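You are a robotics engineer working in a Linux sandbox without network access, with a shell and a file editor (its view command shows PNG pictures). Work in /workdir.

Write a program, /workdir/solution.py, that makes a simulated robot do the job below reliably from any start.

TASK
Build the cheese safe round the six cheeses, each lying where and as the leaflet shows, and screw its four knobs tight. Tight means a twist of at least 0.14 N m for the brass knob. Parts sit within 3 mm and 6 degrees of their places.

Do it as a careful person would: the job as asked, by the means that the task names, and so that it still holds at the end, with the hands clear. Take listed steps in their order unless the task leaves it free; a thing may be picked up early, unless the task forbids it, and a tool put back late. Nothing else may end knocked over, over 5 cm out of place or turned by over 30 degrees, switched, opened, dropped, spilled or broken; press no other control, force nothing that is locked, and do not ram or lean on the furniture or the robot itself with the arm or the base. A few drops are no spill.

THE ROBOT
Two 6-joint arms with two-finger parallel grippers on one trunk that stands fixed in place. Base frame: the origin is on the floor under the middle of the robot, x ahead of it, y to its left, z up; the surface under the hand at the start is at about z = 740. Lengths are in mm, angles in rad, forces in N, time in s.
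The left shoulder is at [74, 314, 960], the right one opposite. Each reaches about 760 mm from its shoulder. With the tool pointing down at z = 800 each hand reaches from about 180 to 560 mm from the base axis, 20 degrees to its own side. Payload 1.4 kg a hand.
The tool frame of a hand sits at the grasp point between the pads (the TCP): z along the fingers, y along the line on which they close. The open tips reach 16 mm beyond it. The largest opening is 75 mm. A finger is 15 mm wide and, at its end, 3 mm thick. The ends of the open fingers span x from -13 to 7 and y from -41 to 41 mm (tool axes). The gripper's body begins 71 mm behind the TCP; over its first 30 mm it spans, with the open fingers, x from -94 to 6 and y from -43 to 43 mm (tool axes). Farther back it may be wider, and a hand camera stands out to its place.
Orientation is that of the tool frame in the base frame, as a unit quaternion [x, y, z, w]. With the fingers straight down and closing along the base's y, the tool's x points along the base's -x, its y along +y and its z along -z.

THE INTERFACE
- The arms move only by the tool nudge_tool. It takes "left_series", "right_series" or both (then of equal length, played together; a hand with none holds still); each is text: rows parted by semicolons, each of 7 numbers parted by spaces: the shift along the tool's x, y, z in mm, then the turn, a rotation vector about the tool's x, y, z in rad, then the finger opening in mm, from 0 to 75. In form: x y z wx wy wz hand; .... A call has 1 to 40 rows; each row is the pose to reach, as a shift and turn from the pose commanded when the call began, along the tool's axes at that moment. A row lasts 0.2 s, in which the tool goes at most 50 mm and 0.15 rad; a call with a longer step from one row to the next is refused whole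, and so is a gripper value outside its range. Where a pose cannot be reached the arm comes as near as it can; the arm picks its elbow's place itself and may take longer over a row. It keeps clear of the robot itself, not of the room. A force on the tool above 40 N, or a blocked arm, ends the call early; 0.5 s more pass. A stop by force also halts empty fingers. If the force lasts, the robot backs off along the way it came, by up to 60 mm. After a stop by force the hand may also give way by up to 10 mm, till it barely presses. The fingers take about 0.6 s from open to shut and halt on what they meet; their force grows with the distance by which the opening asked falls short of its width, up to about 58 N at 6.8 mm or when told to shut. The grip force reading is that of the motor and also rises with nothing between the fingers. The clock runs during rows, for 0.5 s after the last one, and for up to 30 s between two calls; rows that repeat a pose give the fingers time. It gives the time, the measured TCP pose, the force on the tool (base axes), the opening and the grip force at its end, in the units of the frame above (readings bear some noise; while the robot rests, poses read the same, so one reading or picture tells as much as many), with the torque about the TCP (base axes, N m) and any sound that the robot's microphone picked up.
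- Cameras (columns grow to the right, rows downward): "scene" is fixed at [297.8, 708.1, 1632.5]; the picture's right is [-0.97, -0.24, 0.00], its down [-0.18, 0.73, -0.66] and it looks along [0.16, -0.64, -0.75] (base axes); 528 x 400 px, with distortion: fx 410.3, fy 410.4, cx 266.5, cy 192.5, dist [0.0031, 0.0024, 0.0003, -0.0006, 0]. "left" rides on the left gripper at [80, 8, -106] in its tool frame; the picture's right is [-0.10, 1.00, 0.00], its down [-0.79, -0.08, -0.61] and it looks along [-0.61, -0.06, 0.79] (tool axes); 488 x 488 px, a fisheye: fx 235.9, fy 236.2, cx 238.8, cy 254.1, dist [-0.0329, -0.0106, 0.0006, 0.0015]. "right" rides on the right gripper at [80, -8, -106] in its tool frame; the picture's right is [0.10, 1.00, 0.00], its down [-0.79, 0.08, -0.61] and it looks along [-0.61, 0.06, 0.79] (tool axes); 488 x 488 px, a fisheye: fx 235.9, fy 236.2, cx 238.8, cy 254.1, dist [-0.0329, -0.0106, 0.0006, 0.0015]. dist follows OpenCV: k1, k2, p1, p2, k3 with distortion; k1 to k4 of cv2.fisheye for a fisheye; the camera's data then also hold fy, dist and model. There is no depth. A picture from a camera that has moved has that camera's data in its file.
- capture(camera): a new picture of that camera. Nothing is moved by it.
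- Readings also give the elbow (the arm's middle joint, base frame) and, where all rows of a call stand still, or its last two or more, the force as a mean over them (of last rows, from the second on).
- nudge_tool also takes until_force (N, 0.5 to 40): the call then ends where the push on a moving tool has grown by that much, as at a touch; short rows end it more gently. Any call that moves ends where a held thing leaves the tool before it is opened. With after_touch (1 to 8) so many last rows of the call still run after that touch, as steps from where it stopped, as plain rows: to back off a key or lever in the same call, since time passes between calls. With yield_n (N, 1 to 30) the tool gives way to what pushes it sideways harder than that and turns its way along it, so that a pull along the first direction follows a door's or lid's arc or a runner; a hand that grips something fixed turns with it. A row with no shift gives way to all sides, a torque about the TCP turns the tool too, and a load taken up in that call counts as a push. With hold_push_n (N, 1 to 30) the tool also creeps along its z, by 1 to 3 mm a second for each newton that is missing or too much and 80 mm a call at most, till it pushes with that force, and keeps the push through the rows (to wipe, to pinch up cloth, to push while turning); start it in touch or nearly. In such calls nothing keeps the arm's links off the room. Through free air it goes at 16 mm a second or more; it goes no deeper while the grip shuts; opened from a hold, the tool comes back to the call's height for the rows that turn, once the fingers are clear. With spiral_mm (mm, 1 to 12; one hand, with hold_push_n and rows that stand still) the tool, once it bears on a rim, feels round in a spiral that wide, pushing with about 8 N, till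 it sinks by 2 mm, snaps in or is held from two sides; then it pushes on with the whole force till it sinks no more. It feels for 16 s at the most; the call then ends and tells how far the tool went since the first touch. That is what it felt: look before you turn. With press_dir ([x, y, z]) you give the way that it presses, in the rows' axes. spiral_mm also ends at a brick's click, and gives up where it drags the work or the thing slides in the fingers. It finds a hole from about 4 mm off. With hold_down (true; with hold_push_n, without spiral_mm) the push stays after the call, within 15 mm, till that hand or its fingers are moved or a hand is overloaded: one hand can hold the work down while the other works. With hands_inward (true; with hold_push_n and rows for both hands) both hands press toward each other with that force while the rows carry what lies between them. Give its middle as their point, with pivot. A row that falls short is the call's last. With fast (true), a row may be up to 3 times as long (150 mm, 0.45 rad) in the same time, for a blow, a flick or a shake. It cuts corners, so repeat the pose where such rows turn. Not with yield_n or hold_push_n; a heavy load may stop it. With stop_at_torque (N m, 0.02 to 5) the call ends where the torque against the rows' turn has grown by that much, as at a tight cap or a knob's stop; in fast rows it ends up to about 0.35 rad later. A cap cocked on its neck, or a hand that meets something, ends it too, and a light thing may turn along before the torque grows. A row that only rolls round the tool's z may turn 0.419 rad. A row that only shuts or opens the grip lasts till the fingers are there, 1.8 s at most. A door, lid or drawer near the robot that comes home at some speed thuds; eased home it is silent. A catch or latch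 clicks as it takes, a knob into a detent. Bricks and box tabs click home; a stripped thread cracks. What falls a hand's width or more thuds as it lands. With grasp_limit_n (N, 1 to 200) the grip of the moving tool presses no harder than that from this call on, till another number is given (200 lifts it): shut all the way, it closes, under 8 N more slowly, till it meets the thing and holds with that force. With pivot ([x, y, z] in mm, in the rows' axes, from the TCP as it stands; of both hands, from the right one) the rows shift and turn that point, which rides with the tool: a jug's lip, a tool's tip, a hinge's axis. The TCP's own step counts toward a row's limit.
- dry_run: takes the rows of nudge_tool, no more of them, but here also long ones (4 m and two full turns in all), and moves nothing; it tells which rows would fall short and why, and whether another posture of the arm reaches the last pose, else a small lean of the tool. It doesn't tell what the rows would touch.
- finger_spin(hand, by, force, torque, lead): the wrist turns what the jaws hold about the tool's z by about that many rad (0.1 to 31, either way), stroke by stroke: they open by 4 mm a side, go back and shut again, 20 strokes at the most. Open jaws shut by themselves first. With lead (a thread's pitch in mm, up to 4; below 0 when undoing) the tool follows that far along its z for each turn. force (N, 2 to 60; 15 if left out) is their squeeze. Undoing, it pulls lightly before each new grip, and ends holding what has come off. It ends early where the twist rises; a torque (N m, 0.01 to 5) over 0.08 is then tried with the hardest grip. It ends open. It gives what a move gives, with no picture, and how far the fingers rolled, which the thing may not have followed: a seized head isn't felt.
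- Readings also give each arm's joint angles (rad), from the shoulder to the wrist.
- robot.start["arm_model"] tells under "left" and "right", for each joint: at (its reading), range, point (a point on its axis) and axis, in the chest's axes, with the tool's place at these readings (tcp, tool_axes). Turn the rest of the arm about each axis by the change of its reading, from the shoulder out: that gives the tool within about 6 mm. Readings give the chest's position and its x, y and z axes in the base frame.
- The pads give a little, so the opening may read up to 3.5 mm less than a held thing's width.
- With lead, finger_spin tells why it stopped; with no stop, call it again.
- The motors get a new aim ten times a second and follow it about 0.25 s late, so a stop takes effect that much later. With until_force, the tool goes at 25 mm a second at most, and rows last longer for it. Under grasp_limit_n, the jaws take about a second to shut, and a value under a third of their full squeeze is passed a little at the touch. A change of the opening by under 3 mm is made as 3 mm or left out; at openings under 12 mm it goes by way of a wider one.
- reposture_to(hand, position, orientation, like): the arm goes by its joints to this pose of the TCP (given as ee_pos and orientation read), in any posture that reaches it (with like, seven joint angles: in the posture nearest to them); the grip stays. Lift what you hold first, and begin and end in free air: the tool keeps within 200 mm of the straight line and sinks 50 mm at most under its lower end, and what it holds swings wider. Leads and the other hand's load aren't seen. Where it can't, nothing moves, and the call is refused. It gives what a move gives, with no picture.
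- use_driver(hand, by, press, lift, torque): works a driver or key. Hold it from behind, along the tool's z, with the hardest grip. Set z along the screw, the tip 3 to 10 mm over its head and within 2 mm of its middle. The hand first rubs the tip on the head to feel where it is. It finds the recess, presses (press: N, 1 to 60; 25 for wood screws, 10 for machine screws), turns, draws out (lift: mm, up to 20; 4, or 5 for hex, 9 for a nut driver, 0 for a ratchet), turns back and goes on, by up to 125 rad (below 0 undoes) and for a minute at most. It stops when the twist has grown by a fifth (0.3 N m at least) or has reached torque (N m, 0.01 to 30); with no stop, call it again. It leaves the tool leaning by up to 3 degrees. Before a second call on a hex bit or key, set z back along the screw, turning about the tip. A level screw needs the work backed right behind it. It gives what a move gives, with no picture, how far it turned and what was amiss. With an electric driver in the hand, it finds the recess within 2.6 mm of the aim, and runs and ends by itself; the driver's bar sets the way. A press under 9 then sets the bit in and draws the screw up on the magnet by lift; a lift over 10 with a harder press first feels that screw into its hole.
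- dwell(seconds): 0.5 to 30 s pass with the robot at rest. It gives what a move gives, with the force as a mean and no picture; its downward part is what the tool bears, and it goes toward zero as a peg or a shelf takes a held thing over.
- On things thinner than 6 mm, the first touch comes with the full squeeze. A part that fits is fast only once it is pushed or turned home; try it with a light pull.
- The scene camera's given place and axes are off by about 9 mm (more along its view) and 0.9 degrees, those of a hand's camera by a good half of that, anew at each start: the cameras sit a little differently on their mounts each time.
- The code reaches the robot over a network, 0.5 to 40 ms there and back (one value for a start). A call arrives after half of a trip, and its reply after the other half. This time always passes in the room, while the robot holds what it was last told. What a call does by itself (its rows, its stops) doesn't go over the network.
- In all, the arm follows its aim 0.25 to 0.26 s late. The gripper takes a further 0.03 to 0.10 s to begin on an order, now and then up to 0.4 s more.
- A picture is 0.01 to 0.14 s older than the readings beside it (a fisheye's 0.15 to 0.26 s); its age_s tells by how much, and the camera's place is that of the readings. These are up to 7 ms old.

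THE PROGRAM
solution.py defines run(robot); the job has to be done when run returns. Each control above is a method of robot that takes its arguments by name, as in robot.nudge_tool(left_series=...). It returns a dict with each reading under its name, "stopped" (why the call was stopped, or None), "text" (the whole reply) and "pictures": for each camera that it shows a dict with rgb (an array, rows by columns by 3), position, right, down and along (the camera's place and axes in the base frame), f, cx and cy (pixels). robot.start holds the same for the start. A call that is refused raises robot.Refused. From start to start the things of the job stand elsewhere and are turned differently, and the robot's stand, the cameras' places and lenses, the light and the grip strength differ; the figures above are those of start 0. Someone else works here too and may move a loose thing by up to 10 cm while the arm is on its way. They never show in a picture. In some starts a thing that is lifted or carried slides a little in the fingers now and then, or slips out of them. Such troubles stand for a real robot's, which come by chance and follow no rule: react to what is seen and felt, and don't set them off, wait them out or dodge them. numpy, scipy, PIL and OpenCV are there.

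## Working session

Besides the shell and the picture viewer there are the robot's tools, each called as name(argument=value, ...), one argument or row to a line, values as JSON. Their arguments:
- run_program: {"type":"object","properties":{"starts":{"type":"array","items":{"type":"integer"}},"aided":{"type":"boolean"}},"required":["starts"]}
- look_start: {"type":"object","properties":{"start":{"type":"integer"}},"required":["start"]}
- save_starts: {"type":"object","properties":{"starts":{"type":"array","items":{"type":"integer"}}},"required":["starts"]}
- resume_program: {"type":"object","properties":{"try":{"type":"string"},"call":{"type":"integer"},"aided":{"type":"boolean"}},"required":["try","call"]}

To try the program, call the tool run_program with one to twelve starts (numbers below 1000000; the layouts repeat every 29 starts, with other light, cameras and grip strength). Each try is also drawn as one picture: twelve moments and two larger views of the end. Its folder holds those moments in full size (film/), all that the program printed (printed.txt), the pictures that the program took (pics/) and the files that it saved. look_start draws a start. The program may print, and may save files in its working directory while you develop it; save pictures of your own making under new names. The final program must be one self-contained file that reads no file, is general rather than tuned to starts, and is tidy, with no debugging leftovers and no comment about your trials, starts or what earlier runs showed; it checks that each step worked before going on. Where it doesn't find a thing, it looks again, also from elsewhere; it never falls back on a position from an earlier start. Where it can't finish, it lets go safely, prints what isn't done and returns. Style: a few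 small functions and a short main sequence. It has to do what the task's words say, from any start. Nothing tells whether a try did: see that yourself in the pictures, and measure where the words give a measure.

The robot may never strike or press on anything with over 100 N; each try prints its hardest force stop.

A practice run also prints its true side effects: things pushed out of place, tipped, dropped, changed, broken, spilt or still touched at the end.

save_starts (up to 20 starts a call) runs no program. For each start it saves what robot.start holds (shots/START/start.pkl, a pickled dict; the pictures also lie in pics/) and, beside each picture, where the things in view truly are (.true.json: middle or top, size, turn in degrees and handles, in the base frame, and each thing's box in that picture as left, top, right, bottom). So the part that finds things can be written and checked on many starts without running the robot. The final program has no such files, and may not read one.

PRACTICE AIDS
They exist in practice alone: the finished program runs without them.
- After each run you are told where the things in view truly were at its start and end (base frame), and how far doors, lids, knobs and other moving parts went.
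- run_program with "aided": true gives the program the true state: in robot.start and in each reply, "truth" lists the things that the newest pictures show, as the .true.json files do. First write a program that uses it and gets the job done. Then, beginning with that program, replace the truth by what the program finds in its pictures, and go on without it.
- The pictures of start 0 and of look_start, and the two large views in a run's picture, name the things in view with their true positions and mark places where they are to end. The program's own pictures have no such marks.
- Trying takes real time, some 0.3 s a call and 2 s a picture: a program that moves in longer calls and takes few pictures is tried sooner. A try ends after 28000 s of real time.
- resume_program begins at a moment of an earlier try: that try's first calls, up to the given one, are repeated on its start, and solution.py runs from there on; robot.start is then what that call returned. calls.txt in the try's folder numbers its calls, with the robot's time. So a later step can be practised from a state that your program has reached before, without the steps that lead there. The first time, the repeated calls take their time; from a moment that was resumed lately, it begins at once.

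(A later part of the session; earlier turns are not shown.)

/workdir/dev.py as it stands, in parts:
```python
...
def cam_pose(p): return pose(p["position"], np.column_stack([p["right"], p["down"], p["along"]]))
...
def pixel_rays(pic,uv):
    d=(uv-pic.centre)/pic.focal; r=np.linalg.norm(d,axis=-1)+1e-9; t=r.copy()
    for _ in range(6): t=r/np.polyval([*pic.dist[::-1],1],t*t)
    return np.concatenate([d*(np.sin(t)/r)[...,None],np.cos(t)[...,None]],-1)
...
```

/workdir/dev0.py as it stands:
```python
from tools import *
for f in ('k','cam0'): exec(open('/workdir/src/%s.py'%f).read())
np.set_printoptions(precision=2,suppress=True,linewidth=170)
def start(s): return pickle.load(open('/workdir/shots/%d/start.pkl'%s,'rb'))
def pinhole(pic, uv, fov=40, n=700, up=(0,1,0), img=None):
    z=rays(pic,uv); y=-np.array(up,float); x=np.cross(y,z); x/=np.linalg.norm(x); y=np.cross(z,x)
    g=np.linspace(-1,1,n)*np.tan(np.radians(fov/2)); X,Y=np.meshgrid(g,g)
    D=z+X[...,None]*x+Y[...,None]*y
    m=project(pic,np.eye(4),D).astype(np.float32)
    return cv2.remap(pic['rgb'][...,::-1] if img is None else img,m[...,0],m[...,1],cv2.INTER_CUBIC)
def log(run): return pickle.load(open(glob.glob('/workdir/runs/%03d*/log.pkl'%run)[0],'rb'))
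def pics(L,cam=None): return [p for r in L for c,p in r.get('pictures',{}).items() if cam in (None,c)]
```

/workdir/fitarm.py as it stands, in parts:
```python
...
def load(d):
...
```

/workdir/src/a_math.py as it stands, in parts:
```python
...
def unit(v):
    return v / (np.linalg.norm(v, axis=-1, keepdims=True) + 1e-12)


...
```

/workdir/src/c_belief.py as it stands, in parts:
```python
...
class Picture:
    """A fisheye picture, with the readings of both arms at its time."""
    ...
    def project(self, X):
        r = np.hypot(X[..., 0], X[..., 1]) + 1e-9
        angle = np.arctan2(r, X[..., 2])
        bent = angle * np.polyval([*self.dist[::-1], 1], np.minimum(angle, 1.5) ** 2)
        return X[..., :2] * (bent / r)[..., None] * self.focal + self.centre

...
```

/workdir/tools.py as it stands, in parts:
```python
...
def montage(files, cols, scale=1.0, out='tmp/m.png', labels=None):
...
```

```bash
cd /workdir && cat src/d_find.py src/e_motion.py src/x_log.py src/x1.py
```

```text
# ---------------------------------------------------------------- finding things on the table

CELL = 3.0
GRID = np.stack(np.meshgrid(np.arange(120, 860, CELL), np.arange(-700, 600, CELL), indexing="ij"), -1)
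SYMMETRY = {"knob": 0, "white": 0, "yellow": 0, "square": 4, "pyramid": 4, "heart": 1, "post": 1}


def hidden_by(picture, bodies):
    """The pixels that these bodies or the other arm cover."""
    C, mask = picture.arm.camera.pose(), np.zeros(picture.raw.shape[:2], np.uint8)
    clouds = [apply(inv(C) @ b.pose(), s.rings.reshape(-1, 3)) for b in bodies for s in b.shape.solids if len(s.rings) > 1]
    for arm in picture.arm.belief.arms:
        centres, radius = link_balls(*arm.links()[:2])
        clouds += [c + radius * np.vstack([np.eye(3), -np.eye(3)]) for c in apply(inv(C), centres) if arm is not picture.arm]
    for X in clouds:
        if np.linalg.norm(X.mean(0)) > 50 and X[:, 2].min() > -40:
            X = X[::len(X) // 40 + 1]
            cv2.fillConvexPoly(mask, cv2.convexHull(picture.project((X[:, None] + X).reshape(-1, 3)).astype(np.int32)), 1)
    return cv2.dilate(mask, np.ones((3, 3))) > 0


class Overhead:
    """Maps from above: how much each spot, at a given height, looks like a given paint in some pictures."""

    def __init__(self, pictures):
        self.views, self.spots, self.maps = [], {}, {}
        for picture in pictures:
            C, tones = picture.recall().arm.camera.pose(), picture.tones(picture.rgb)
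            clear = picture.shows(np.moveaxis(np.indices(tones.shape[:2]), 0, 2))
            clear &= ~hidden_by(picture, picture.arm.belief.bodies())
            light, blue, green = np.median(tones[clear & (np.abs(tones[..., 1] + 0.3) < 0.12) & (tones[..., 0] > 4)], 0)
            dark = 10 / np.exp(tones[..., 0])
            misfit = ((np.maximum(tones[..., 1] - blue * (1 - dark + 10 / np.exp(light)), 0) / (0.08 + 0.3 * dark)) ** 2
                      + ((tones[..., 2] - green) / (0.04 + 0.2 * dark)) ** 2 + (np.maximum(tones[..., 0] - light, 0) / 0.25) ** 4)
            self.views.append((picture, C, np.dstack([tones, 1 / (1 + (misfit / 4) ** 2), clear]).astype(np.float32)))

    def level(self, height):
        """For each picture, the tones and the likeness to the table over the grid, and their weight."""
        if height not in self.spots:
            self.spots[height] = []
            for picture, C, layers in self.views:
                X = apply(inv(C), np.dstack([GRID, np.full(GRID.shape[:2], TABLE + height)]))
                far, seen = np.linalg.norm(X, axis=2), cv2.remap(layers, picture.project(X).astype(np.float32), None, 1)
                weight = seen[..., 4] * (350 / far) ** 3 * (C[2, 3] - TABLE) / far
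                self.spots[height].append((seen[..., :3], seen[..., 3], weight.astype(np.float32)))
        return self.spots[height]

    def likeness(self, paint, height):
        if (paint, height) not in self.maps:
            total, weights = 0.005 * (paint == PAINT["table"]), 0.01
            for tones, table, weight in self.level(height):
                misfit = np.sum(((tones - TONES[paint, :3]) / TONES[paint, 3:] / (1.8, 1.3, 1.3)) ** 2, 2)
                total += weight * (1.4 * table if paint == PAINT["table"] else (1 - table ** 2) / (1 + (misfit / 6) ** 2))
                weights += weight
            self.maps[paint, height] = np.minimum(total / weights, 1).astype(np.float32)
        return self.maps[paint, height]

    def table_top(self):
        """Where the table's top is, with the small things on it."""
        seen = cv2.morphologyEx((self.likeness(PAINT["table"], 0) > 0.5).astype(np.uint8), cv2.MORPH_OPEN, np.ones((3, 3)))
        return cv2.morphologyEx(seen, cv2.MORPH_CLOSE, np.ones((35, 35)), borderValue=0) > 0

    def candidates(self, thing, allowed, count):
        """The poses on the table at which the maps look most like the thing."""
        inside, around = top_view(thing)
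        folds = SYMMETRY.get(thing.kind, 2)
        yaws = np.arange(0, 2 * np.pi / folds, (4 if thing.shape.high[0] > 60 else 12) * DEG) if folds else [0.0]

        def match(marks, yaw):
            total = np.zeros(np.add(GRID.shape[:2], 120), np.float32)
            for x, y, height, paint in marks:
                i, j = 60 - np.round(rot(yaw * EZ)[:2, :2] @ (x, y) / CELL).astype(int)
                total[i:i + len(GRID), j:j + GRID.shape[1]] += self.likeness(paint, height)
            return total[60:-60, 60:-60] / len(marks)
        scores, found = np.array([(match(inside, a) * match(around, a)) ** 2 for a in yaws]) * allowed, []
        while len(found) < count and scores.max() > 0.02:
            k, i, j = np.unravel_index(scores.argmax(), scores.shape)
            found.append((flat(*GRID[i, j], TABLE, yaws[k]), scores.max()))
            turn = np.abs(np.angle(np.exp(1j * folds * (np.array(yaws) - yaws[k])))) / max(folds, 1)
            scores[turn < 0.5, max(i - 5, 0):i + 6, max(j - 5, 0):j + 7] = 0
        return found


def top_view(thing):
    """Marks (x, y, height, paint) on a thing and its riders as seen from above, and on the table round it."""
    shape = thing.shape
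    low, high = shape.low[:2] - 14, shape.high[:2] + 14
    step = np.clip((high - low).max() / 60, 1, 3)
    xy = np.stack(np.meshgrid(*(np.arange(a, b, step) for a, b in zip(low, high)), indexing="ij"), -1)
    height, paint = np.zeros(xy.shape[:2]), np.zeros(xy.shape[:2], np.uint8)
    rays = unit(np.dstack([xy, np.full(xy.shape[:2], -1e5)])).reshape(-1, 3)
    for part in thing.with_riders():
        T = inv(part.pose()) @ thing.pose()
        for solid in part.shape.solids:
            z = 1e5 + (solid.hit(apply(T, 1e5 * EZ), rays @ T[:3, :3].T)[0] * rays[:, 2]).reshape(height.shape)
            paint[z > height], height = solid.paint, np.maximum(height, z)
    depth, away = (cv2.distanceTransform(m.astype(np.uint8), cv2.DIST_L2, 3) * step for m in (paint > 0, paint == 0))
    marks, pick = np.dstack([xy, np.round(height / 8) * 8, paint]), np.random.default_rng(0).permutation
    rim = (depth > 2) & ((depth < 10) | (paint == PAINT["mat"]) | (height > 100))
    inside = [pick(marks[(paint == p) & rim])[:60] for p in np.unique(paint[rim]) if p not in (PAINT["hole"], PAINT["brass"] * (height.max() > 100))]
    around = pick(marks[(away > 3) & (away < 9)])[:50]
    around[:, 2] = np.round(shape.high[2] / 12) * 8
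    return ([(x, y, z, int(p)) for x, y, z, p in group] for group in (np.vstack(inside), around))


def footprint(thing, T=None):
    low, high = thing.shape.low, thing.shape.high
    corners = rect(*(high - low)[:2] / 2, *(high + low)[:2] / 2)
    return apply(thing.pose() if T is None else T, np.column_stack([corners, np.zeros(4)]))[:, :2]


def covered(things):
    mask = np.zeros(GRID.shape[:2], np.uint8)
    for thing in things:
        cv2.fillConvexPoly(mask, np.round((footprint(thing) - GRID[0, 0]) / CELL)[:, ::-1].astype(np.int32), 1)
    return mask > 0


def try_pose(thing, T, pictures, sigma):
    """Fits a thing from a guessed pose in the pictures that show it best, and tells how well it matched."""
    thing.put(None, T, sigma)
    group, worth = thing.with_riders(), []
    for picture in pictures:
        far = np.linalg.norm(picture.recall().arm.camera.pose()[:3, 3] - T[:3, 3])
        worth.append(sum(len(index) for index, _ in visible_edges(picture, group).values()) / far ** 2)
    best = [pictures[i] for i in np.argsort(worth)[::-1][:3] if worth[i] > 0]
    effort = (12, 12) if sigma[0] > 10 else (7, 5)
    return overall([score for picture in best for score in fit(picture.recall(), group, *effort).values()])


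def find(things, pictures, sigma=lying(3, 5), least=0.55):
    """Looks for things that lie on the table; the best matches claim their places first."""
    belief, offers = things[0].belief, []
    for thing in things:
        thing.known = False
    overhead = Overhead(pictures)
    free = ~covered([t for t in belief.things if t.known and t.parent is None])
    for kind in dict.fromkeys(t.kind for t in things):
        alike = [t for t in things if t.kind == kind]
        guesses = overhead.candidates(alike[0], free & (overhead.table_top() | (alike[0].shape.high[0] > 60)), len(alike) + 3)
        if "rack" in kind:
            guesses += [(T @ flat(0, 0, 0, np.pi), likeness) for T, likeness in guesses]
        for T, likeness in guesses:
            saved = belief.mean.copy(), belief.cov.copy()
            match = try_pose(alike[0], T, pictures, sigma)
            offers.append((match + 0.3 * likeness, match, kind, T, alike[0].pose()))
            (belief.mean, belief.cov), alike[0].known = saved, False
    for _, match, kind, guess, T in sorted(offers, key=lambda offer: -offer[0]):
        thing = next((t for t in things if t.kind == kind and not t.known), None)
        if thing and match > least and all(np.linalg.norm((t.pose() - T)[:2, 3]) > 20 for t in things if t.known):
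            try_pose(thing, guess, pictures, sigma)
    return offers
# ---------------------------------------------------------------- moving an arm

class Trouble(Exception):
    """A step did not go as planned."""


def eased(n):
    t = np.arange(1, n + 1) / n
    return t - np.sin(2 * np.pi * t) / (4 * np.pi)


class Arm(Linkage):
    """One arm. Poses given to it are true poses in the room; `aim` is the command, in the terms of its readings."""

    def __init__(self, robot, belief, hand):
        self.robot, self.hand, self.side, self.opening = robot, hand, SIDE[hand], 75.0
        self.aim = self.as_read(robot.start)
        mount = inv(self.aim) @ self.camera_of(robot.start["pictures"][hand])
        super().__init__(belief, self.side, ik(self.side, self.aim)[0], mount)
        self.reply = robot.start

    @staticmethod
    def camera_of(data):
        return pose(data["position"], np.column_stack([data["right"], data["down"], data["along"]]))

    def as_read(self, reply):
        return pose(reply[self.hand + "_ee_pos"], fk(self.side, np.delete(reply[self.hand + "_joint angles"], 2))[:3, :3])

    def read(self, reply):
        self.reply = reply
        self.set_reading(ik(self.side, self.as_read(reply))[0], reply[self.hand + "_width"])

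    def joints_for(self, T):
        q = ik(self.side, inv(self.foot.pose()) @ T)[0]
        return q - self.error(gravity(*chain(self.side, q)))

    def lag(self):
        """How far the tool trails its command."""
        return self.aim[:3, 3] - fk(self.side, self.q)[:3, 3]

    def play(self, aims, rest=1, **options):
        """Sends a row for each pose; tells whether all of them ran."""
        aims = list(aims) + [aims[-1]] * rest
        for k in range(0, len(aims), 40):
            steps = np.round([(*D[:3, 3], *rotvec(D[:3, :3])) for D in inv(self.aim) @ aims[k:k + 40]], 5)
            rows = "; ".join(" ".join("%.5f" % v for v in (*step, self.opening)) for step in steps)
            reply = self.robot.nudge_tool(**{self.hand + "_series": rows}, **options)
            self.aim = self.aim @ twist(steps[-1])
            for arm in self.belief.arms:
                arm.read(reply)
            if reply["stopped"] or "out of reach" in reply["text"]:
                self.aim = fk(self.side, self.q)
                return False
        return True

    def follow(self, path, speed=1.0):
        """Goes through joint angles along straight lines in joint space."""
        aims, last = [], ik(self.side, self.aim)[0]
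        for q in path:
            poses = [fk(self.side, v) for v in np.linspace(last, q, 9)]
            size = max(max(d / 45, a / 0.14) for d, a in map(gap, poses, poses[1:])) * 8
            n = int(1.5 * max(size, np.abs(q - last).max() / 0.14) / speed) + 2
            aims, last = aims + [fk(self.side, last + (q - last) * t) for t in eased(n)], q
        return self.play(aims)

    def line(self, T, step=12.0, **options):
        """Goes straight to a pose, by about `step` mm a row."""
        goal = fk(self.side, self.joints_for(T))
        d, a = gap(self.aim, goal)
        n = int(max(d / step, a / 0.08)) + 1
        return self.play([between(self.aim, goal, t) for t in eased(n)], **options)

    def nudge(self, shift, turn=(0, 0, 0), rows=1, **options):
        """Changes the command by a shift and a turn in the room's axes."""
        goal = pose(self.aim[:3, 3] + shift, rot(turn) @ self.aim[:3, :3])
        return self.play([between(self.aim, goal, t) for t in eased(rows)], **options)

    def look(self):
        data = self.robot.capture(camera=self.hand)["pictures"][self.hand]
        self.set_reading(ik(self.side, self.camera_of(data) @ inv(self.mount))[0], self.width)
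        return Picture(data, self)


import pickle, time
class Spy:
    def __init__(s, robot): s.r, s.start, s.Refused, s.log = robot, robot.start, robot.Refused, [robot.start]
    def __getattr__(s, name):
        def call(**kw):
            r = getattr(s.r, name)(**kw); k = dict(r, call=name, args=kw)
            if "pictures" in r: k["pictures"] = {c: dict(p, rgb=cv2.imencode(".png", p["rgb"])[1]) for c, p in r["pictures"].items()}
            s.log.append(k); return r
        return call
    def save(s): pickle.dump(s.log, open("log.pkl", "wb"))
VIEWS = [((420, 60, 1070), -0.15, 30, 0), ((400, 170, 1020), -0.9, 25, 10), ((340, 60, 990), 0.25, 8, -8),
         ((330, 330, 1010), 0.1, 10, 0), ((480, 380, 1010), -0.1, 32, 0), ((390, 430, 1000), -1.3, 15, 20)]
def run(robot):
    robot = Spy(robot); b = Belief(); arms = [Arm(robot, b, h) for h in SIDE]
    park = lambda a: a.follow([a.joints_for(pose((250, 520 * a.side, 1000), tool_frame(0.6 * a.side, 0.2)))])
    park(arms[0])
    for a in arms[::-1]:
        s = a.side
        for (x, y, z), yaw, tilt, lean in VIEWS:
            T = pose((x, y * s - 40, z), tool_frame(yaw * s, tilt * DEG, lean * s * DEG))
            a.follow([a.joints_for(T)]); a.play([a.aim], rest=1); a.look()
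        park(a)
    a = arms[1]; rng = np.random.default_rng(1)
    for k in range(12):
        T = pose((rng.uniform(330, 450), rng.uniform(-350, -100), rng.uniform(900, 950)), tool_frame(rng.uniform(-.5, .8), rng.uniform(.3, .6)))
        a.line(T, 15); o = []
        for i in range(6):
            M = a.pose(); e = T[:3, 3] - M[:3, 3]; w = rotvec(T[:3, :3] @ M[:3, :3].T); o.append("%.1f/%.2f" % (np.linalg.norm(e), np.linalg.norm(w) / DEG))
            g = (1, .6, 0)[k % 3]
            a.nudge(e * g, w * g, rows=1 + k % 2, rest=k % 2)
        print(k % 3, k % 2, *o)
    robot.save()
```

```bash
cd /workdir && cat dev.py boot.py det.py lay.py tools.py
```

```text
import glob, pickle, json, os, sys, time
from tools import montage
for f in sorted(glob.glob('/workdir/src/[a-h]_*.py')): exec(compile(open(f).read(),f,'exec'))
np.set_printoptions(precision=2,suppress=True,linewidth=170)
def start(s): return pickle.load(open('/workdir/shots/%d/start.pkl'%s,'rb'))
def log(run,s='*'): return pickle.load(open(glob.glob('/workdir/runs/%03d_start%s/log.pkl'%(run,s))[0],'rb'))
def cam_pose(p): return pose(p["position"], np.column_stack([p["right"], p["down"], p["along"]]))
def truth(s):
    T=[]
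    for f in glob.glob('/workdir/shots/%d/pics/*.true.json'%(s%29)):
        for t in json.load(open(f))['things']:
            if not any(u['name']==t['name'] and np.linalg.norm(np.subtract(u['centre'],t['centre']))<3 for u in T): T.append(t)
    return T
def reading(r,h):
    T=fk(SIDE[h],np.delete(r[h+'_joint angles'],2)); T[:3,3]=r[h+'_ee_pos']; return T
def world(r):
    b=Belief(); arms={}
    for h in SIDE:
        T=reading(r,h); arms[h]=Linkage(b,SIDE[h],ik(SIDE[h],T)[0],inv(T)@cam_pose(r['pictures'][h]))
    return b,arms
def take(arm,p,w=75.0):
    arm.set_reading(ik(arm.side,cam_pose(p)@inv(arm.mount))[0],w); return Picture(p,arm)
def overlay(pic,bodies,scale=3,box=None,found=True):
    im=(255*(pic.raw[...,::-1]/255.)**.75).astype(np.uint8)
    if box is None: box=(0,0,488,488)
    x0,y0,x1,y1=box
    im=cv2.resize(im[y0:y1,x0:x1],None,fx=scale,fy=scale,interpolation=cv2.INTER_CUBIC)
    for b,(i,s) in visible_edges(pic,bodies).items():
        uv,n,J=edge_geometry(pic,b,i); o,w=search_edges(pic,uv,n,s,np.full(len(i),.7))
        for p,ww in zip(uv,w):
            cv2.circle(im,tuple((((p-(x0,y0)+.5)*scale-.5)*16).astype(int)),16 if scale<5 else 24,(0,255,0) if ww>.5 else (0,0,255),-1,cv2.LINE_AA,4)
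    return im[::-1,::-1].copy()
def crop(pic,body,bodies=None,size=480):
    uv=pic.project(apply(inv(pic.arm.camera.pose())@body.pose(),body.shape.points)); c=(uv.min(0)+uv.max(0))/2; r=int(min(243,(uv.max(0)-uv.min(0)).max()/2+6))
    c=np.clip(c,r,488-r).astype(int)
    im=overlay(pic,bodies or [body],size/(2*r),(c[0]-r,c[1]-r,c[0]+r,c[1]+r)); return cv2.resize(im,(size,size))
KIND={'short gauze panel':'short','marble base':'base','wooden roof':'roof','round white cheese':'white','log cheese':'log','slatted shelf':'shelf','heart cheese':'heart','long gauze panel':'long','grooved post':'post','pyramid cheese':'pyramid','round yellow cheese':'yellow','square cheese':'square'}
def true_pose(t):
    k=KIND[t['name']]; return flat(*t['centre'][:2],t['foot_top_z'][0]+(TENON if k=='post' else 0),t['yaw']*DEG)
def from_truth(b,T):
    for t in T:
        k=KIND[t['name']]; b.things.append(Frame(b,k).put(None,true_pose(t),lying(.6,.5) if k not in('post','short','long') else spread(.6,.6,1.5,.5,.5,.5)))
    for k,ns in (('post rack',('post',)),('panel rack',('short','long'))):
        P=[t.pose() for t in b.things if t.kind in ns]
        if len(P)==4: b.things.append(Frame(b,k).put(None,flat(*np.mean(P,0)[:2,3],TABLE,yaw_of(P[0])),lying(1,.6)))
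def shots(L):
    last=L[0]
    for r in L:
        if 'left_width' in r: last=r
        for h,p in r.get('pictures',{}).items():
            if h in SIDE: yield h,p,last
def retake(arms,h,p,last):
    for o in SIDE:
        if o!=h: arms[o].set_reading(ik(SIDE[o],reading(last,o))[0],last[o+'_width'])
    return take(arms[h],p,last[h+'_width'])
def pixel_rays(pic,uv):
    d=(uv-pic.centre)/pic.focal; r=np.linalg.norm(d,axis=-1)+1e-9; t=r.copy()
    for _ in range(6): t=r/np.polyval([*pic.dist[::-1],1],t*t)
    return np.concatenate([d*(np.sin(t)/r)[...,None],np.cos(t)[...,None]],-1)
def paint_samples(pic):
    uv=np.stack(np.meshgrid(np.arange(0,488,2.),np.arange(0,340,2.)),-1); C=pic.arm.camera.pose()
    R=pixel_rays(pic,uv).reshape(-1,3)@C[:3,:3].T; d,p,u=cast_rays(pic,R); X=C[:3,3]+R*d[:,None]
    code=(p*3+np.where(u>.9,0,np.where(abs(u)<.35,1,2))).reshape(uv.shape[:2]).astype(np.uint8); k=np.ones((3,3),np.uint8)
    ok=((cv2.erode(code,k)==cv2.dilate(code,k))&pic.shows(uv)).ravel()&(d<600)&((p!=0)|((X[:,0]>330)&(X[:,0]<700)&(X[:,1]>-550)&(X[:,1]<450)))
    return code.ravel()[ok],tone(pic.rgb[:340:2,::2]).reshape(-1,3)[ok]
def log(run,s='*'):
    L=pickle.load(open(glob.glob('/workdir/runs/%03d_start%s/log.pkl'%(run,s))[0],'rb'))
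    for r in L:
        for p in r.get('pictures',{}).values():
            if p['rgb'].ndim<3: p['rgb']=cv2.imdecode(p['rgb'],1)
    return L
from dev import *
def survey_pics(L):
    b,arms=world(L[0]); P={h:[] for h in SIDE}
    for h,p,last in list(shots(L))[2:]: P[h].append(retake(arms,h,p,last))
    return b,arms,P
def err(t,TT):
    c=[u for u in TT if KIND[u['name']]==t.kind]
    if not c or not t.known: return None
    u=min(c,key=lambda u:np.linalg.norm(true_pose(u)[:2,3]-t.pose()[:2,3])); U=true_pose(u); f=SYMMETRY.get(t.kind,2)
    return np.append(t.pose()[:3,3]-U[:3,3], np.angle(np.exp(1j*f*(yaw_of(t.pose())-yaw_of(U))))/max(f,1)/DEG)
def boot(run,s,say=print):
    L=log(run,s); b,arms,P=survey_pics(L); TT=truth(s); t0=time.time()
    base=Frame(b,'base'); b.things.append(base)
    for h in ('right','left'):
        a=arms[h]
        sc=np.array([best_fit(p.recall(),a.parts,12,.8) for p in P[h][:1]])
        o=find([base],P[h][:1],lying(30,8))
        say(s,h,'fing',sc,'offers',np.array([x[1] for x in o]),err(base,TT))
        say('   ',np.array([best_fit(p.recall(),a.parts+[base],8) for p in P[h]]),err(base,TT),a.error(a.load)/DEG,b.mean[a.camera.index]/spread(1,1,1,1,1,1))
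    say('   ',np.array([best_fit(p.recall(),[base],8) for p in P['right']]),err(base,TT),time.time()-t0)
    return b,arms,P,base,TT
if __name__=='__main__':
  for s in map(int,sys.argv[2:]): boot(int(sys.argv[1]),s)
from boot import *
def all_things(b):
    def new(k): b.things.append(Frame(b,k)); return b.things[-1]
    pr,nr=new('post rack'),new('panel rack')
    for x in (-75,-25,25,75): new('post').put(pr,flat(x,0,POST_RACK_TOP),spread(.5,.5,.5,.7,.7,2))
    for y,k in zip((-57,-19,19,57),('short','short','long','long')): new(k).put(nr,flat(0,y,6),spread(3,.5,.5,1,.2,.3))
    return [pr,nr,new('roof'),new('shelf')],[new(k) for k in ('white','yellow','square','pyramid','heart','log')+('knob',)*4]
def detect(run,s,say=print):
    b,arms,P,base,TT=boot(run,s,lambda *a:0); big,small=all_things(b); pics=P['right']+P['left']; t0=time.time()
    for grp in (big[2:],big[:1],big[1:2],small,small):
        grp=[t for t in grp if not t.known]
        if not grp: continue
        o=find(grp,pics)
        for k in dict.fromkeys(t.kind for t in grp):
            say('  %-10s'%k,' '.join('%.2f/%.2f'%(x[1],(x[0]-x[1])/.3) for x in o if x[2]==k),*[(err(t,TT) if err(t,TT) is not None else t.pose()[:2,3].round()) if t.known else None for t in grp if t.kind==k])
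    say(s,'time',time.time()-t0)
    return b,arms,pics,TT
if __name__=='__main__':
  for s in map(int,sys.argv[2:]): detect(int(sys.argv[1]),s)
from dev0 import *
def truth(s):
    T=[]
    for f in glob.glob('/workdir/shots/%d/pics/*.true.json'%s):
        for t in json.load(open(f))['things']:
            if not any(u['name']==t['name'] and np.linalg.norm(np.subtract(u['centre'],t['centre']))<3 for u in T): T.append(t)
    return T
if __name__=='__main__':
  for s in range(29):
    T=truth(s); g=lambda n:[t for t in T if n in t['name']]
    b=g('base')[0]; P=g('post'); N=g('panel')
    o='%2d B(%3d,%4d,%4d)'%(s,*b['centre'][:2],(b['yaw']+45)%180-45)
    if P:
        P.sort(key=lambda t:t['centre'][1]); o+=' P%d(%3d,%3d)-(%3d,%3d)'%(len(P),*P[0]['centre'][:2],*P[-1]['centre'][:2])
    if N:
        N.sort(key=lambda t:t['centre'][0]); t=N[-1]; a=np.radians(t['yaw']+90); n=np.array([np.cos(a),np.sin(a)]); c=np.array(t['centre'][:2])-(60,300)
        o+=' N%d far(%3d,%3d) n%3d D%3d off%4d'%(len(N),*t['centre'][:2],t['yaw']+90,c@n,c@[-n[1],n[0]])
    for n in ('shelf','roof'):
        for t in g(n): o+=' %s(%3d,%4d,%4d)'%(n[0],*t['centre'][:2],(t['yaw']+45)%180-45)
    o+=' cmin %d'%min(t['centre'][0] for t in T)
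    print(o)
  print(set(t['name'] for s in range(29) for t in truth(s)))
import cv2, numpy as np, json, pickle, glob, os
def montage(files, cols, scale=1.0, out='tmp/m.png', labels=None):
    ims=[cv2.imread(f) if isinstance(f,str) else f for f in files]
    ims=[cv2.resize(i,None,fx=scale,fy=scale,interpolation=cv2.INTER_CUBIC if scale>1 else cv2.INTER_AREA) for i in ims]
    h=max(i.shape[0] for i in ims); w=max(i.shape[1] for i in ims)
    rows=(len(ims)+cols-1)//cols
    M=np.zeros((rows*h,cols*w,3),np.uint8)
    for k,i in enumerate(ims):
        r,c=divmod(k,cols); M[r*h:r*h+i.shape[0],c*w:c*w+i.shape[1]]=i
        if labels: cv2.putText(M,str(labels[k]),(c*w+4,r*h+16),0,0.55,(0,255,0),2)
    cv2.imwrite(out,M)
```

```bash
cd /workdir && export OMP_NUM_THREADS=1 && python lay.py; ls start0/pics runs runs/005*; cat shots/0/pics/000_scene.true.json | head -c 2500
```

```text
 0 B(688,  15,  -4) P4(492,168)-(494,318) N4 far(687,240) n  0 D627 off -60 s(450,-453, 101) r(652,-372,  94) cmin 382
 1 B(575, -81,   1) P4(445,138)-(405,282) N4 far(705,193) n -3 D649 off -73 s(356,-467,  93) r(540,-345,  84) cmin 272
 2 B(487,-132,  94) P4(333,179)-(359,326) N4 far(565,159) n 17 D441 off-282 s(302,-459,  86) r(490,-430,  92) cmin 241
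 3 B(638,-130,  84) P4(499,141)-(490,291) N4 far(714,138) n-16 D673 off  24 s(381,-524,  86) r(558,-453,  91) cmin 341
 4 B(536, -66,  79) P4(324,131)-(313,281) N4 far(541,212) n  2 D477 off-104 s(271,-498,  95) r(469,-409, 102) cmin 226
 5 B(611,  11,   7) P4(333,260)-(327,410) N4 far(664,306) n -4 D602 off  48 s(328,-374,  88) r(522,-396,  82) cmin 293
 6 B(652, -94,  11) P4(443,164)-(444,314) N4 far(699,181) n-12 D649 off  16 s(400,-484,  77) r(606,-394,  91) cmin 307
 7 B(636, -79, -13) P4(428,143)-(413,292) N4 far(756,193) n 17 D634 off-305 s(397,-473, 103) r(595,-425,  86) cmin 297
 8 B(489, -76,  91) P4(342,154)-(318,302) N4 far(559,175) n-13 D514 off  -9 s(271,-467,  98) r(465,-390,  99) cmin 233
 9 B(549,-197,  90) P4(483,  1)-(475,151) N4 far(712, 99) n -3 D661 off-166 s(411,-508,  75) r(602,-458,  87) cmin 329
10 B(678, -27,  82) P4(410,239)-(441,386) N4 far(630,240) n -1 D570 off -50 s(370,-295,  92) r(555,-361,  84) cmin 354
11 B(551, -46,  90) P4(377,240)-(347,387) N4 far(574,316) n  2 D514 off  -1 s(322,-365,  95) r(540,-310,   1) cmin 261
12 B(700, -56,  15) P4(357,182)-(422,317) N4 far(649,205) n  2 D585 off-115 s(395,-497,  75) r(607,-416,  94) cmin 357
13 B(646, -74,  -2) P4(433,159)-(433,309) N4 far(670,204) n 23 D523 off-326 s(416,-578,  89) r(558,-376,   2) cmin 317
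14 B(599, -31,  79) P4(286,139)-(298,289) N4 far(523,235) n -6 D467 off -16 s(248,-358,  91) r(435,-424,  81) cmin 186
15 B(527,-139,  90) P4(414,150)-(397,299) N4 far(650,156) n 21 D499 off-345 s(338,-484,  87) r(544,-431,  80) cmin 279
16 B(562, -52,   9) P4(355,194)-(364,344) N4 far(611,311) n 30 D482 off-265 s(339,-445, 108) r(539,-383,  86) cmin 339
17 B(534, -32,  88) P4(375,260)-(375,410) N4 far(597,258) n -2 D538 off -23 s(330,-318,  98) r(517,-298,  92) cmin 268
18 B(567, -95, -13) P4(510,241)-(434,371) N4 far(735,229) n -2 D677 off -47 s(371,-440,  97) r(578,-333,  -3) cmin 371
19 B(530, -65,   4) P4(313,151)-(351,297) N4 far(575,162) n -6 D526 off -83 s(263,-383,  86) r(507,-434,  93) cmin 218
20 B(604,-155,  90) P4(457,128)-(496,273) N4 far(730,187) n 25 D559 off-385 s(413,-534,  92) r(616,-439,  87) cmin 335
21 B(545,-170,   8) P4(453,108)-(431,256) N4 far(714, 79) n-31 D674 off 147 s(378,-499, 104) r(580,-476,  91) cmin 316
22 B(573, -43,  84) P4(404,119)-(331,250) N4 far(635,236) n  8 D560 off-143 s(269,-507,  94) r(453,-384,  96) cmin 220
23 B(664,-109,  83) P4(479, 51)-(473,201) N4 far(712,178) n  4 D641 off-167 s(411,-531,  87) r(627,-532,  73) cmin 374
24 B(629,  14,  93) P4(457,286)-(446,435) N4 far(678,315) n 14 D603 off-134 s(400,-353,  91) r(594,-318,  86) cmin 318
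25 B(652, -15,  87) P4(398,153)-(380,302) N4 far(629,254) n -5 D570 off   3 s(406,-490,  95) r(536,-258,  -3) cmin 280
26 B(559, -53,   6) P4(382,220)-(400,369) N4 far(605,239) n-17 D539 off 101 s(381,-467,  97) r(561,-374,  88) cmin 292
27 B(506,-176,  -2) P4(379,149)-(433,289) N4 far(634, 75) n  3 D561 off-254 s(313,-531,  89) r(510,-484,  86) cmin 249
28 B(622, -30,  85) P4(494,230)-(486,379) N4 far(729,233) n-26 D630 off 233 s(439,-441,  87) r(621,-397,  87) cmin 439
{'grooved post', 'heart cheese', 'log cheese', 'slatted shelf', 'wooden roof', 'round yellow cheese', 'short gauze panel', 'marble base', 'long gauze panel', 'round white cheese', 'pyramid cheese'}
runs:
002_start1
004_start2
005_start2
006_start4
007_start4
008_start4
009_start4
010_start5
011_start17
011_start19
011_start4
011_start8
012_start17
012_start19
012_start8
013_start8
014_start5
015_start0
015_start14
015_start17
015_start21
015_start3
015_start9
016_start14
017_start0
017_start14
017_start17
017_start21
017_start3
017_start9

runs/005_start2:
calls.txt
film
film.png
log.pkl
pics
printed.txt
solution.py

start0/pics:
000_left.json
000_left.png
000_right.json
000_right.png
000_scene.json
000_scene.png
{"time_s": 0.0, "things": [{"name": "marble base", "centre": [688.0, 15.0, 752.0], "size": [240.0, 190.0, 24.0], "yaw": 176.0, "tilt": 0, "foot_top_z": [740.0, 764.0], "box": [130, 162, 239, 237]}, {"name": "grooved post", "centre": [494.0, 318.0, 820.0], "size": [26.0, 26.0, 147.0], "yaw": 89.0, "tilt": 0, "foot_top_z": [747.0, 894.0], "box": [207, 278, 227, 316]}, {"name": "grooved post", "centre": [493.0, 268.0, 820.0], "size": [26.0, 26.0, 147.0], "yaw": 89.0, "tilt": 0, "foot_top_z": [747.0, 894.0], "box": [215, 258, 234, 296]}, {"name": "grooved post", "centre": [492.0, 218.0, 820.0], "size":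 [26.0, 26.0, 147.0], "yaw": 89.0, "tilt": 0, "foot_top_z": [747.0, 894.0], "box": [223, 239, 240, 277]}, {"name": "grooved post", "centre": [492.0, 168.0, 820.0], "size": [26.0, 26.0, 147.0], "yaw": 89.0, "tilt": 0, "foot_top_z": [747.0, 894.0], "box": [230, 221, 246, 260]}, {"name": "short gauze panel", "centre": [573.0, 240.0, 800.0], "size": [134.0, 8.0, 108.0], "yaw": -90.0, "tilt": 0, "foot_top_z": [746.0, 854.0], "box": [180, 227, 209, 301]}, {"name": "short gauze panel", "centre": [611.0, 240.0, 800.0], "size": [134.0, 8.0, 108.0], "yaw": -90.0, "tilt": 0, "foot_top_z": [746.0, 854.0], "box": [164, 224, 193, 297]}, {"name": "long gauze panel", "centre": [649.0, 240.0, 800.0], "size": [184.0, 8.0, 108.0], "yaw": -90.0, "tilt": 0, "foot_top_z": [746.0, 854.0], "box": [142, 213, 183, 302]}, {"name": "long gauze panel", "centre": [687.0, 240.0, 800.0], "size": [184.0, 8.0, 108.0], "yaw": -90.0, "tilt": 0, "foot_top_z": [746.0, 854.0], "box": [125, 210, 167, 298]}, {"name": "slatted shelf", "centre": [450.0, -453.0, 768.0], "size": [170.0, 120.0, 56.0], "yaw": -79.0, "tilt": 0, "foot_top_z": [740.0, 796.0], "box": [283, 85, 319, 129]}, {"name": "wooden roof", "centre": [652.0, -372.0, 758.0], "size": [232.0, 182.0, 37.0], "yaw": -86.0, "tilt": 0, "foot_top_z": [740.0, 777.0], "box": [203, 94, 270, 144]}, {"name": "round white cheese", "centre": [382.0, 12.0, 757.0], "size": [46.0, 46.0, 34.0], "yaw": 42.0, "tilt": 0, "foot_top_z": [740.0, 774.0], "box": [286, 206, 304, 225]}, {"name": "pyramid cheese", "centre": [488.0, -164.0, 759.0], "size": [46.0, 46.0, 38.0], "yaw": -23.0, "tilt": 0, "foot_top_z": [740.0, 778.0], "box": [261, 156, 281, 175]}, {"name": "round yellow cheese", "centre": [667.0, -190.0, 753.0], "size": [46.0, 46.0, 26.0], "yaw": 17.0, "tilt": 0, "foot_top_z":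 [740.0, 766.0], "box": [209, 143, 225, 157]}, {"name": "heart cheese", "centre": [461
```

View /workdir/start0/pics/000_scene.png

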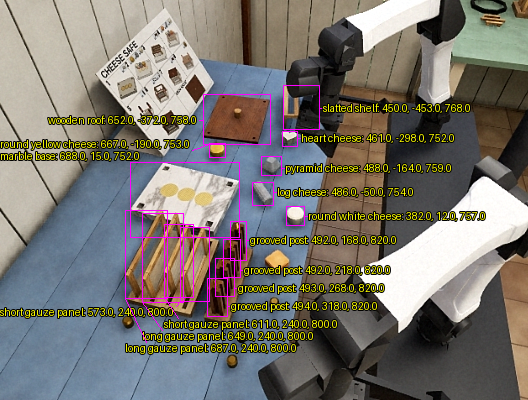

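```bash
cd /workdir && ls runs/005_start2/pics runs/017_start0/pics | head -60; python -c "
from tools import *
import glob
ims=[]
for s in range(29):
    im=cv2.imread('shots/%d/pics/000_scene.png'%s); ims.append(im[0:190,60:330])
montage(ims[:12],4,1.6)
"
```

```text
runs/005_start2/pics:
000_left.json
000_left.png
000_right.json
000_right.png
000_scene.json
000_scene.png
004_right.json
004_right.png
006_right.json
006_right.png
009_right.json
009_right.png
011_right.json
011_right.png
013_right.json
013_right.png
016_right.json
016_right.png
018_right.json
018_right.png
021_right.json
021_right.png
024_right.json
024_right.png
027_right.json
027_right.png
029_right.json
029_right.png

runs/017_start0/pics:
000_left.json
000_left.png
000_right.json
000_right.png
000_scene.json
000_scene.png
005_right.json
005_right.png
008_right.json
008_right.png
012_right.json
012_right.png
015_right.json
015_right.png
019_right.json
019_right.png
023_right.json
023_right.png
029_left.json
029_left.png
032_left.json
032_left.png
036_left.json
036_left.png
040_left.json
040_left.png
043_left.json
043_left.png
047_left.json
```

View /workdir/tmp/m.png

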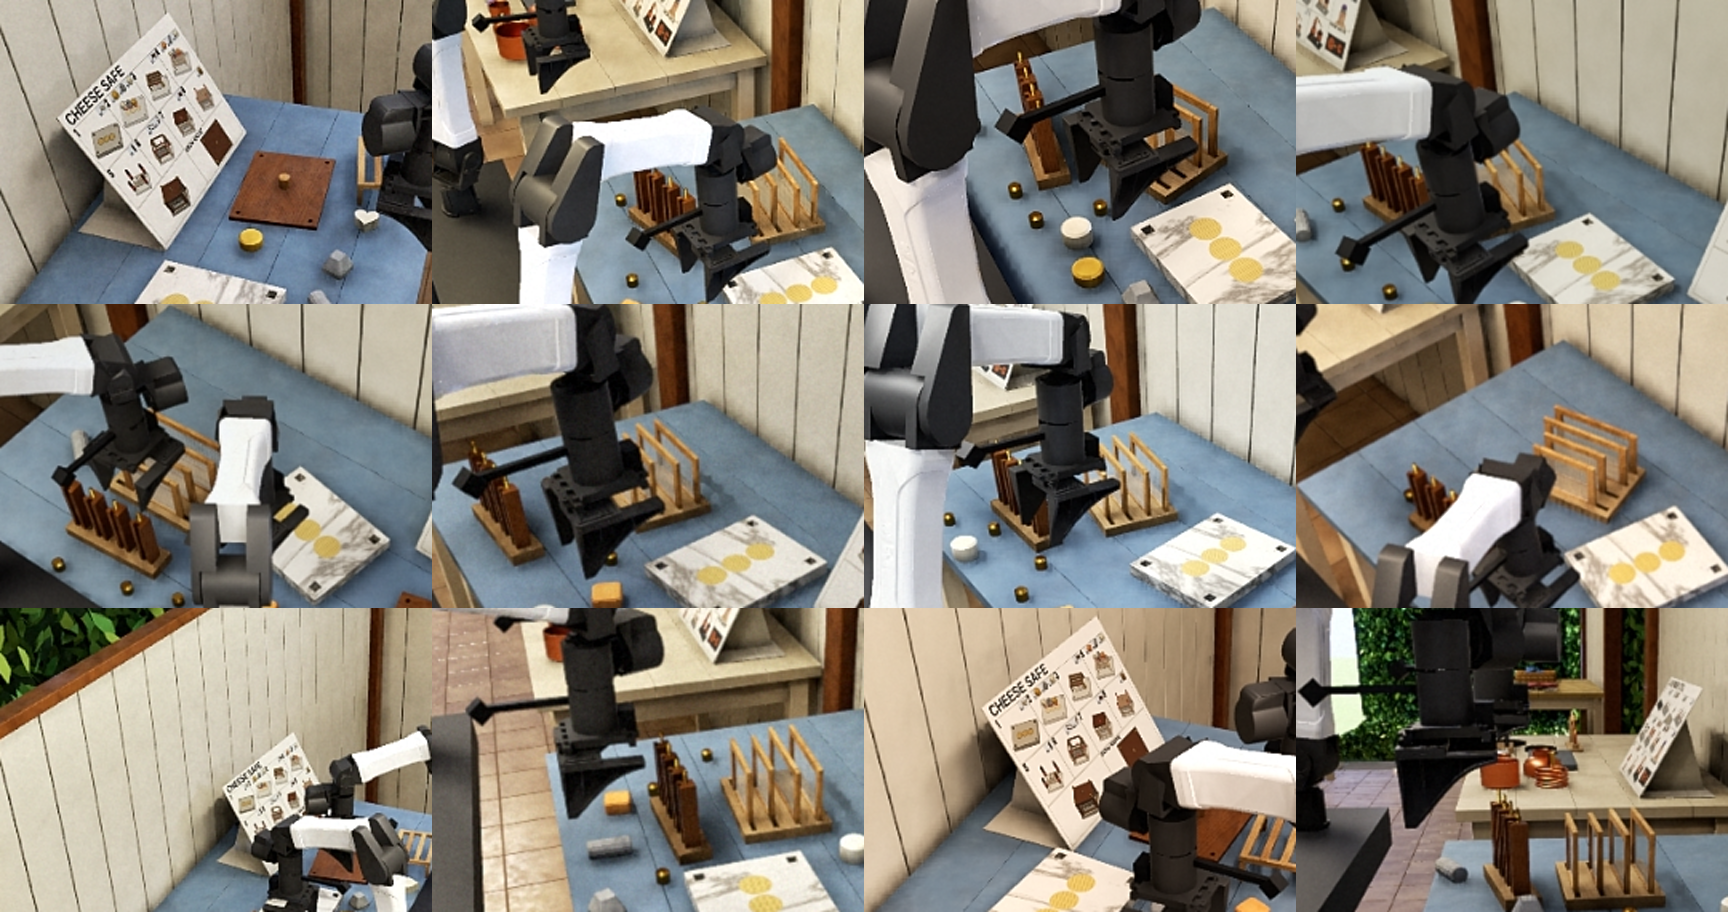

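```bash
cd /workdir && python -c "
from tools import *
import glob
fs=sorted(glob.glob('runs/005_start2/pics/0*_right.png'))[1:]
montage([cv2.imread(f)[::-1,::-1] for f in fs[:8]],4,0.9,labels=[f[-13:-10] for f in fs])
"
```

```text
(no output)
```

View /workdir/tmp/m.png

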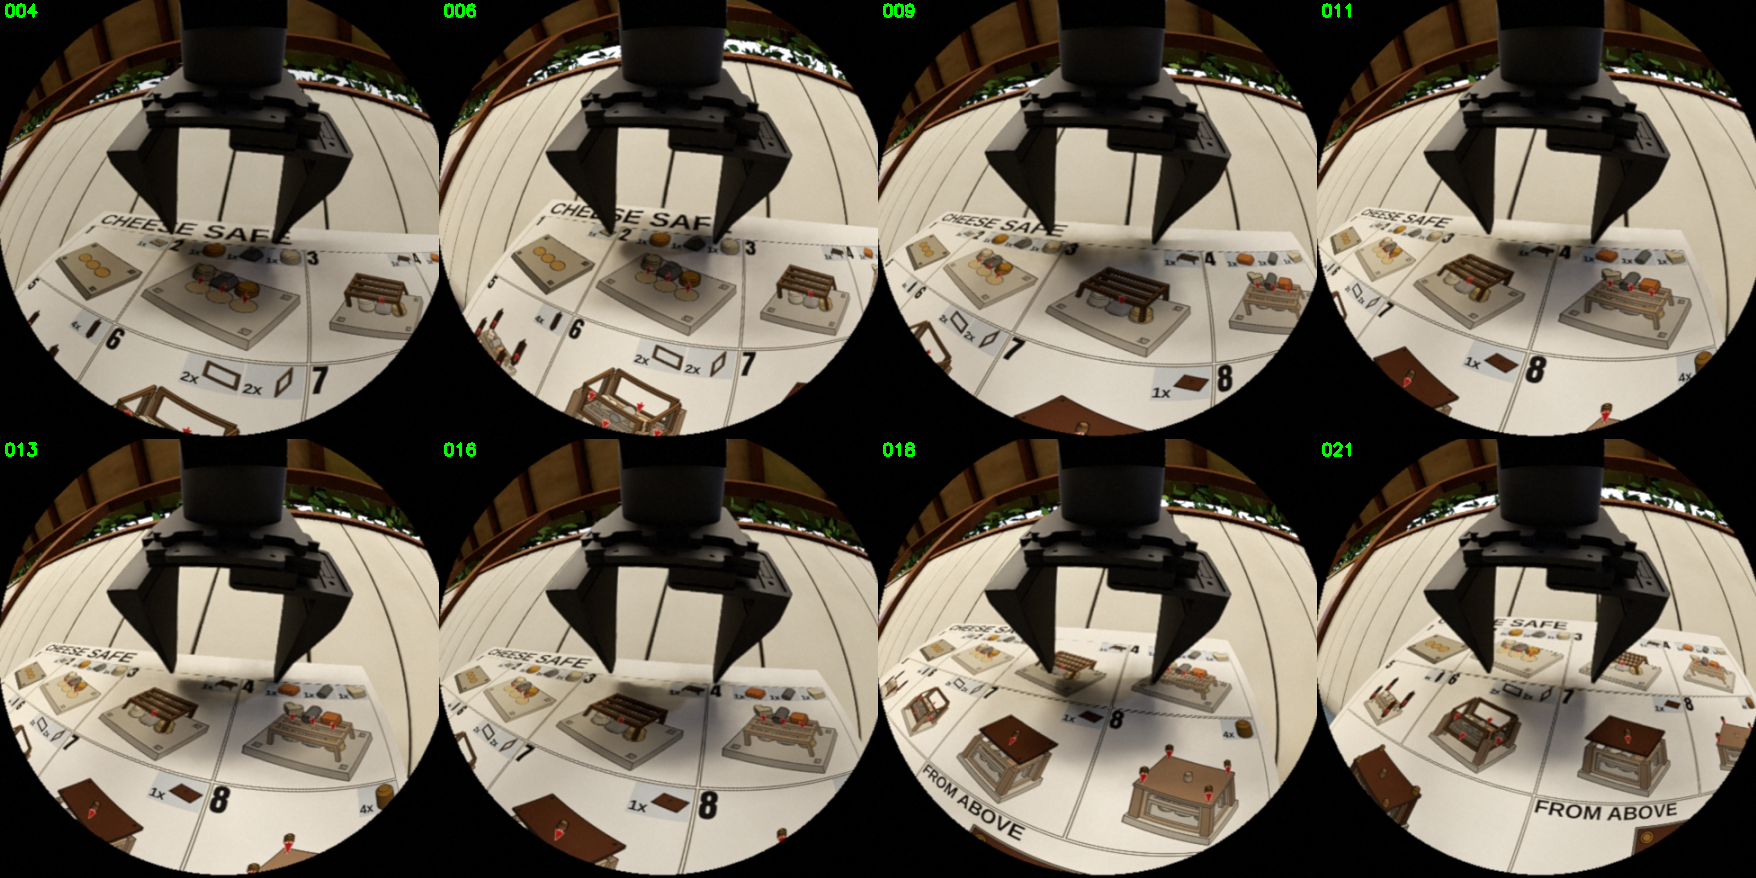

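```bash
cd /workdir && export OMP_NUM_THREADS=1 && python -c "
import json
print(json.load(open('shots/0/pics/000_scene.true.json')).keys())
" && cat > z.py <<'E'
from dev import *
def view(f,uv,fov=0.5,n=800):
    d=json.load(open('runs/005_start2/pics/%s_right.json'%f)); im=cv2.imread('runs/005_start2/pics/%s_right.png'%f)
    class P: pass
    p=P(); p.focal=np.array([d['f'],d['fy']]); p.centre=np.array([d['cx'],d['cy']]); p.dist=d['dist']
    C=cam_pose(d); z=pixel_rays(p,np.array(uv,float))@C[:3,:3].T
    # leaflet normal
    nrm=unit(np.array([np.cos(.42),0,-np.sin(.42)])); x=np.array([0,-1.,0]); y=np.cross(nrm,x)
    c=z/(z@nrm); g=np.linspace(-fov,fov,n)
    X=c+g[None,:,None]*x+g[:,None,None]*y
    return cv2.remap(im,Picture.project(p,X@C[:3,:3]).astype(np.float32),None,cv2.INTER_CUBIC)
ims=[view('011',(487-308/.9,487-295/.9)),view('013',(487-310/.9,487-298/.9)),view('004',(487-222/.9,487-298/.9)),view('009',(487-240/.9,487-305/.9))]
montage([(255*(i/255.)**.7).astype(np.uint8) for i in ims],2,1)
E
python z.py
```

```text
dict_keys(['time_s', 'things'])
```

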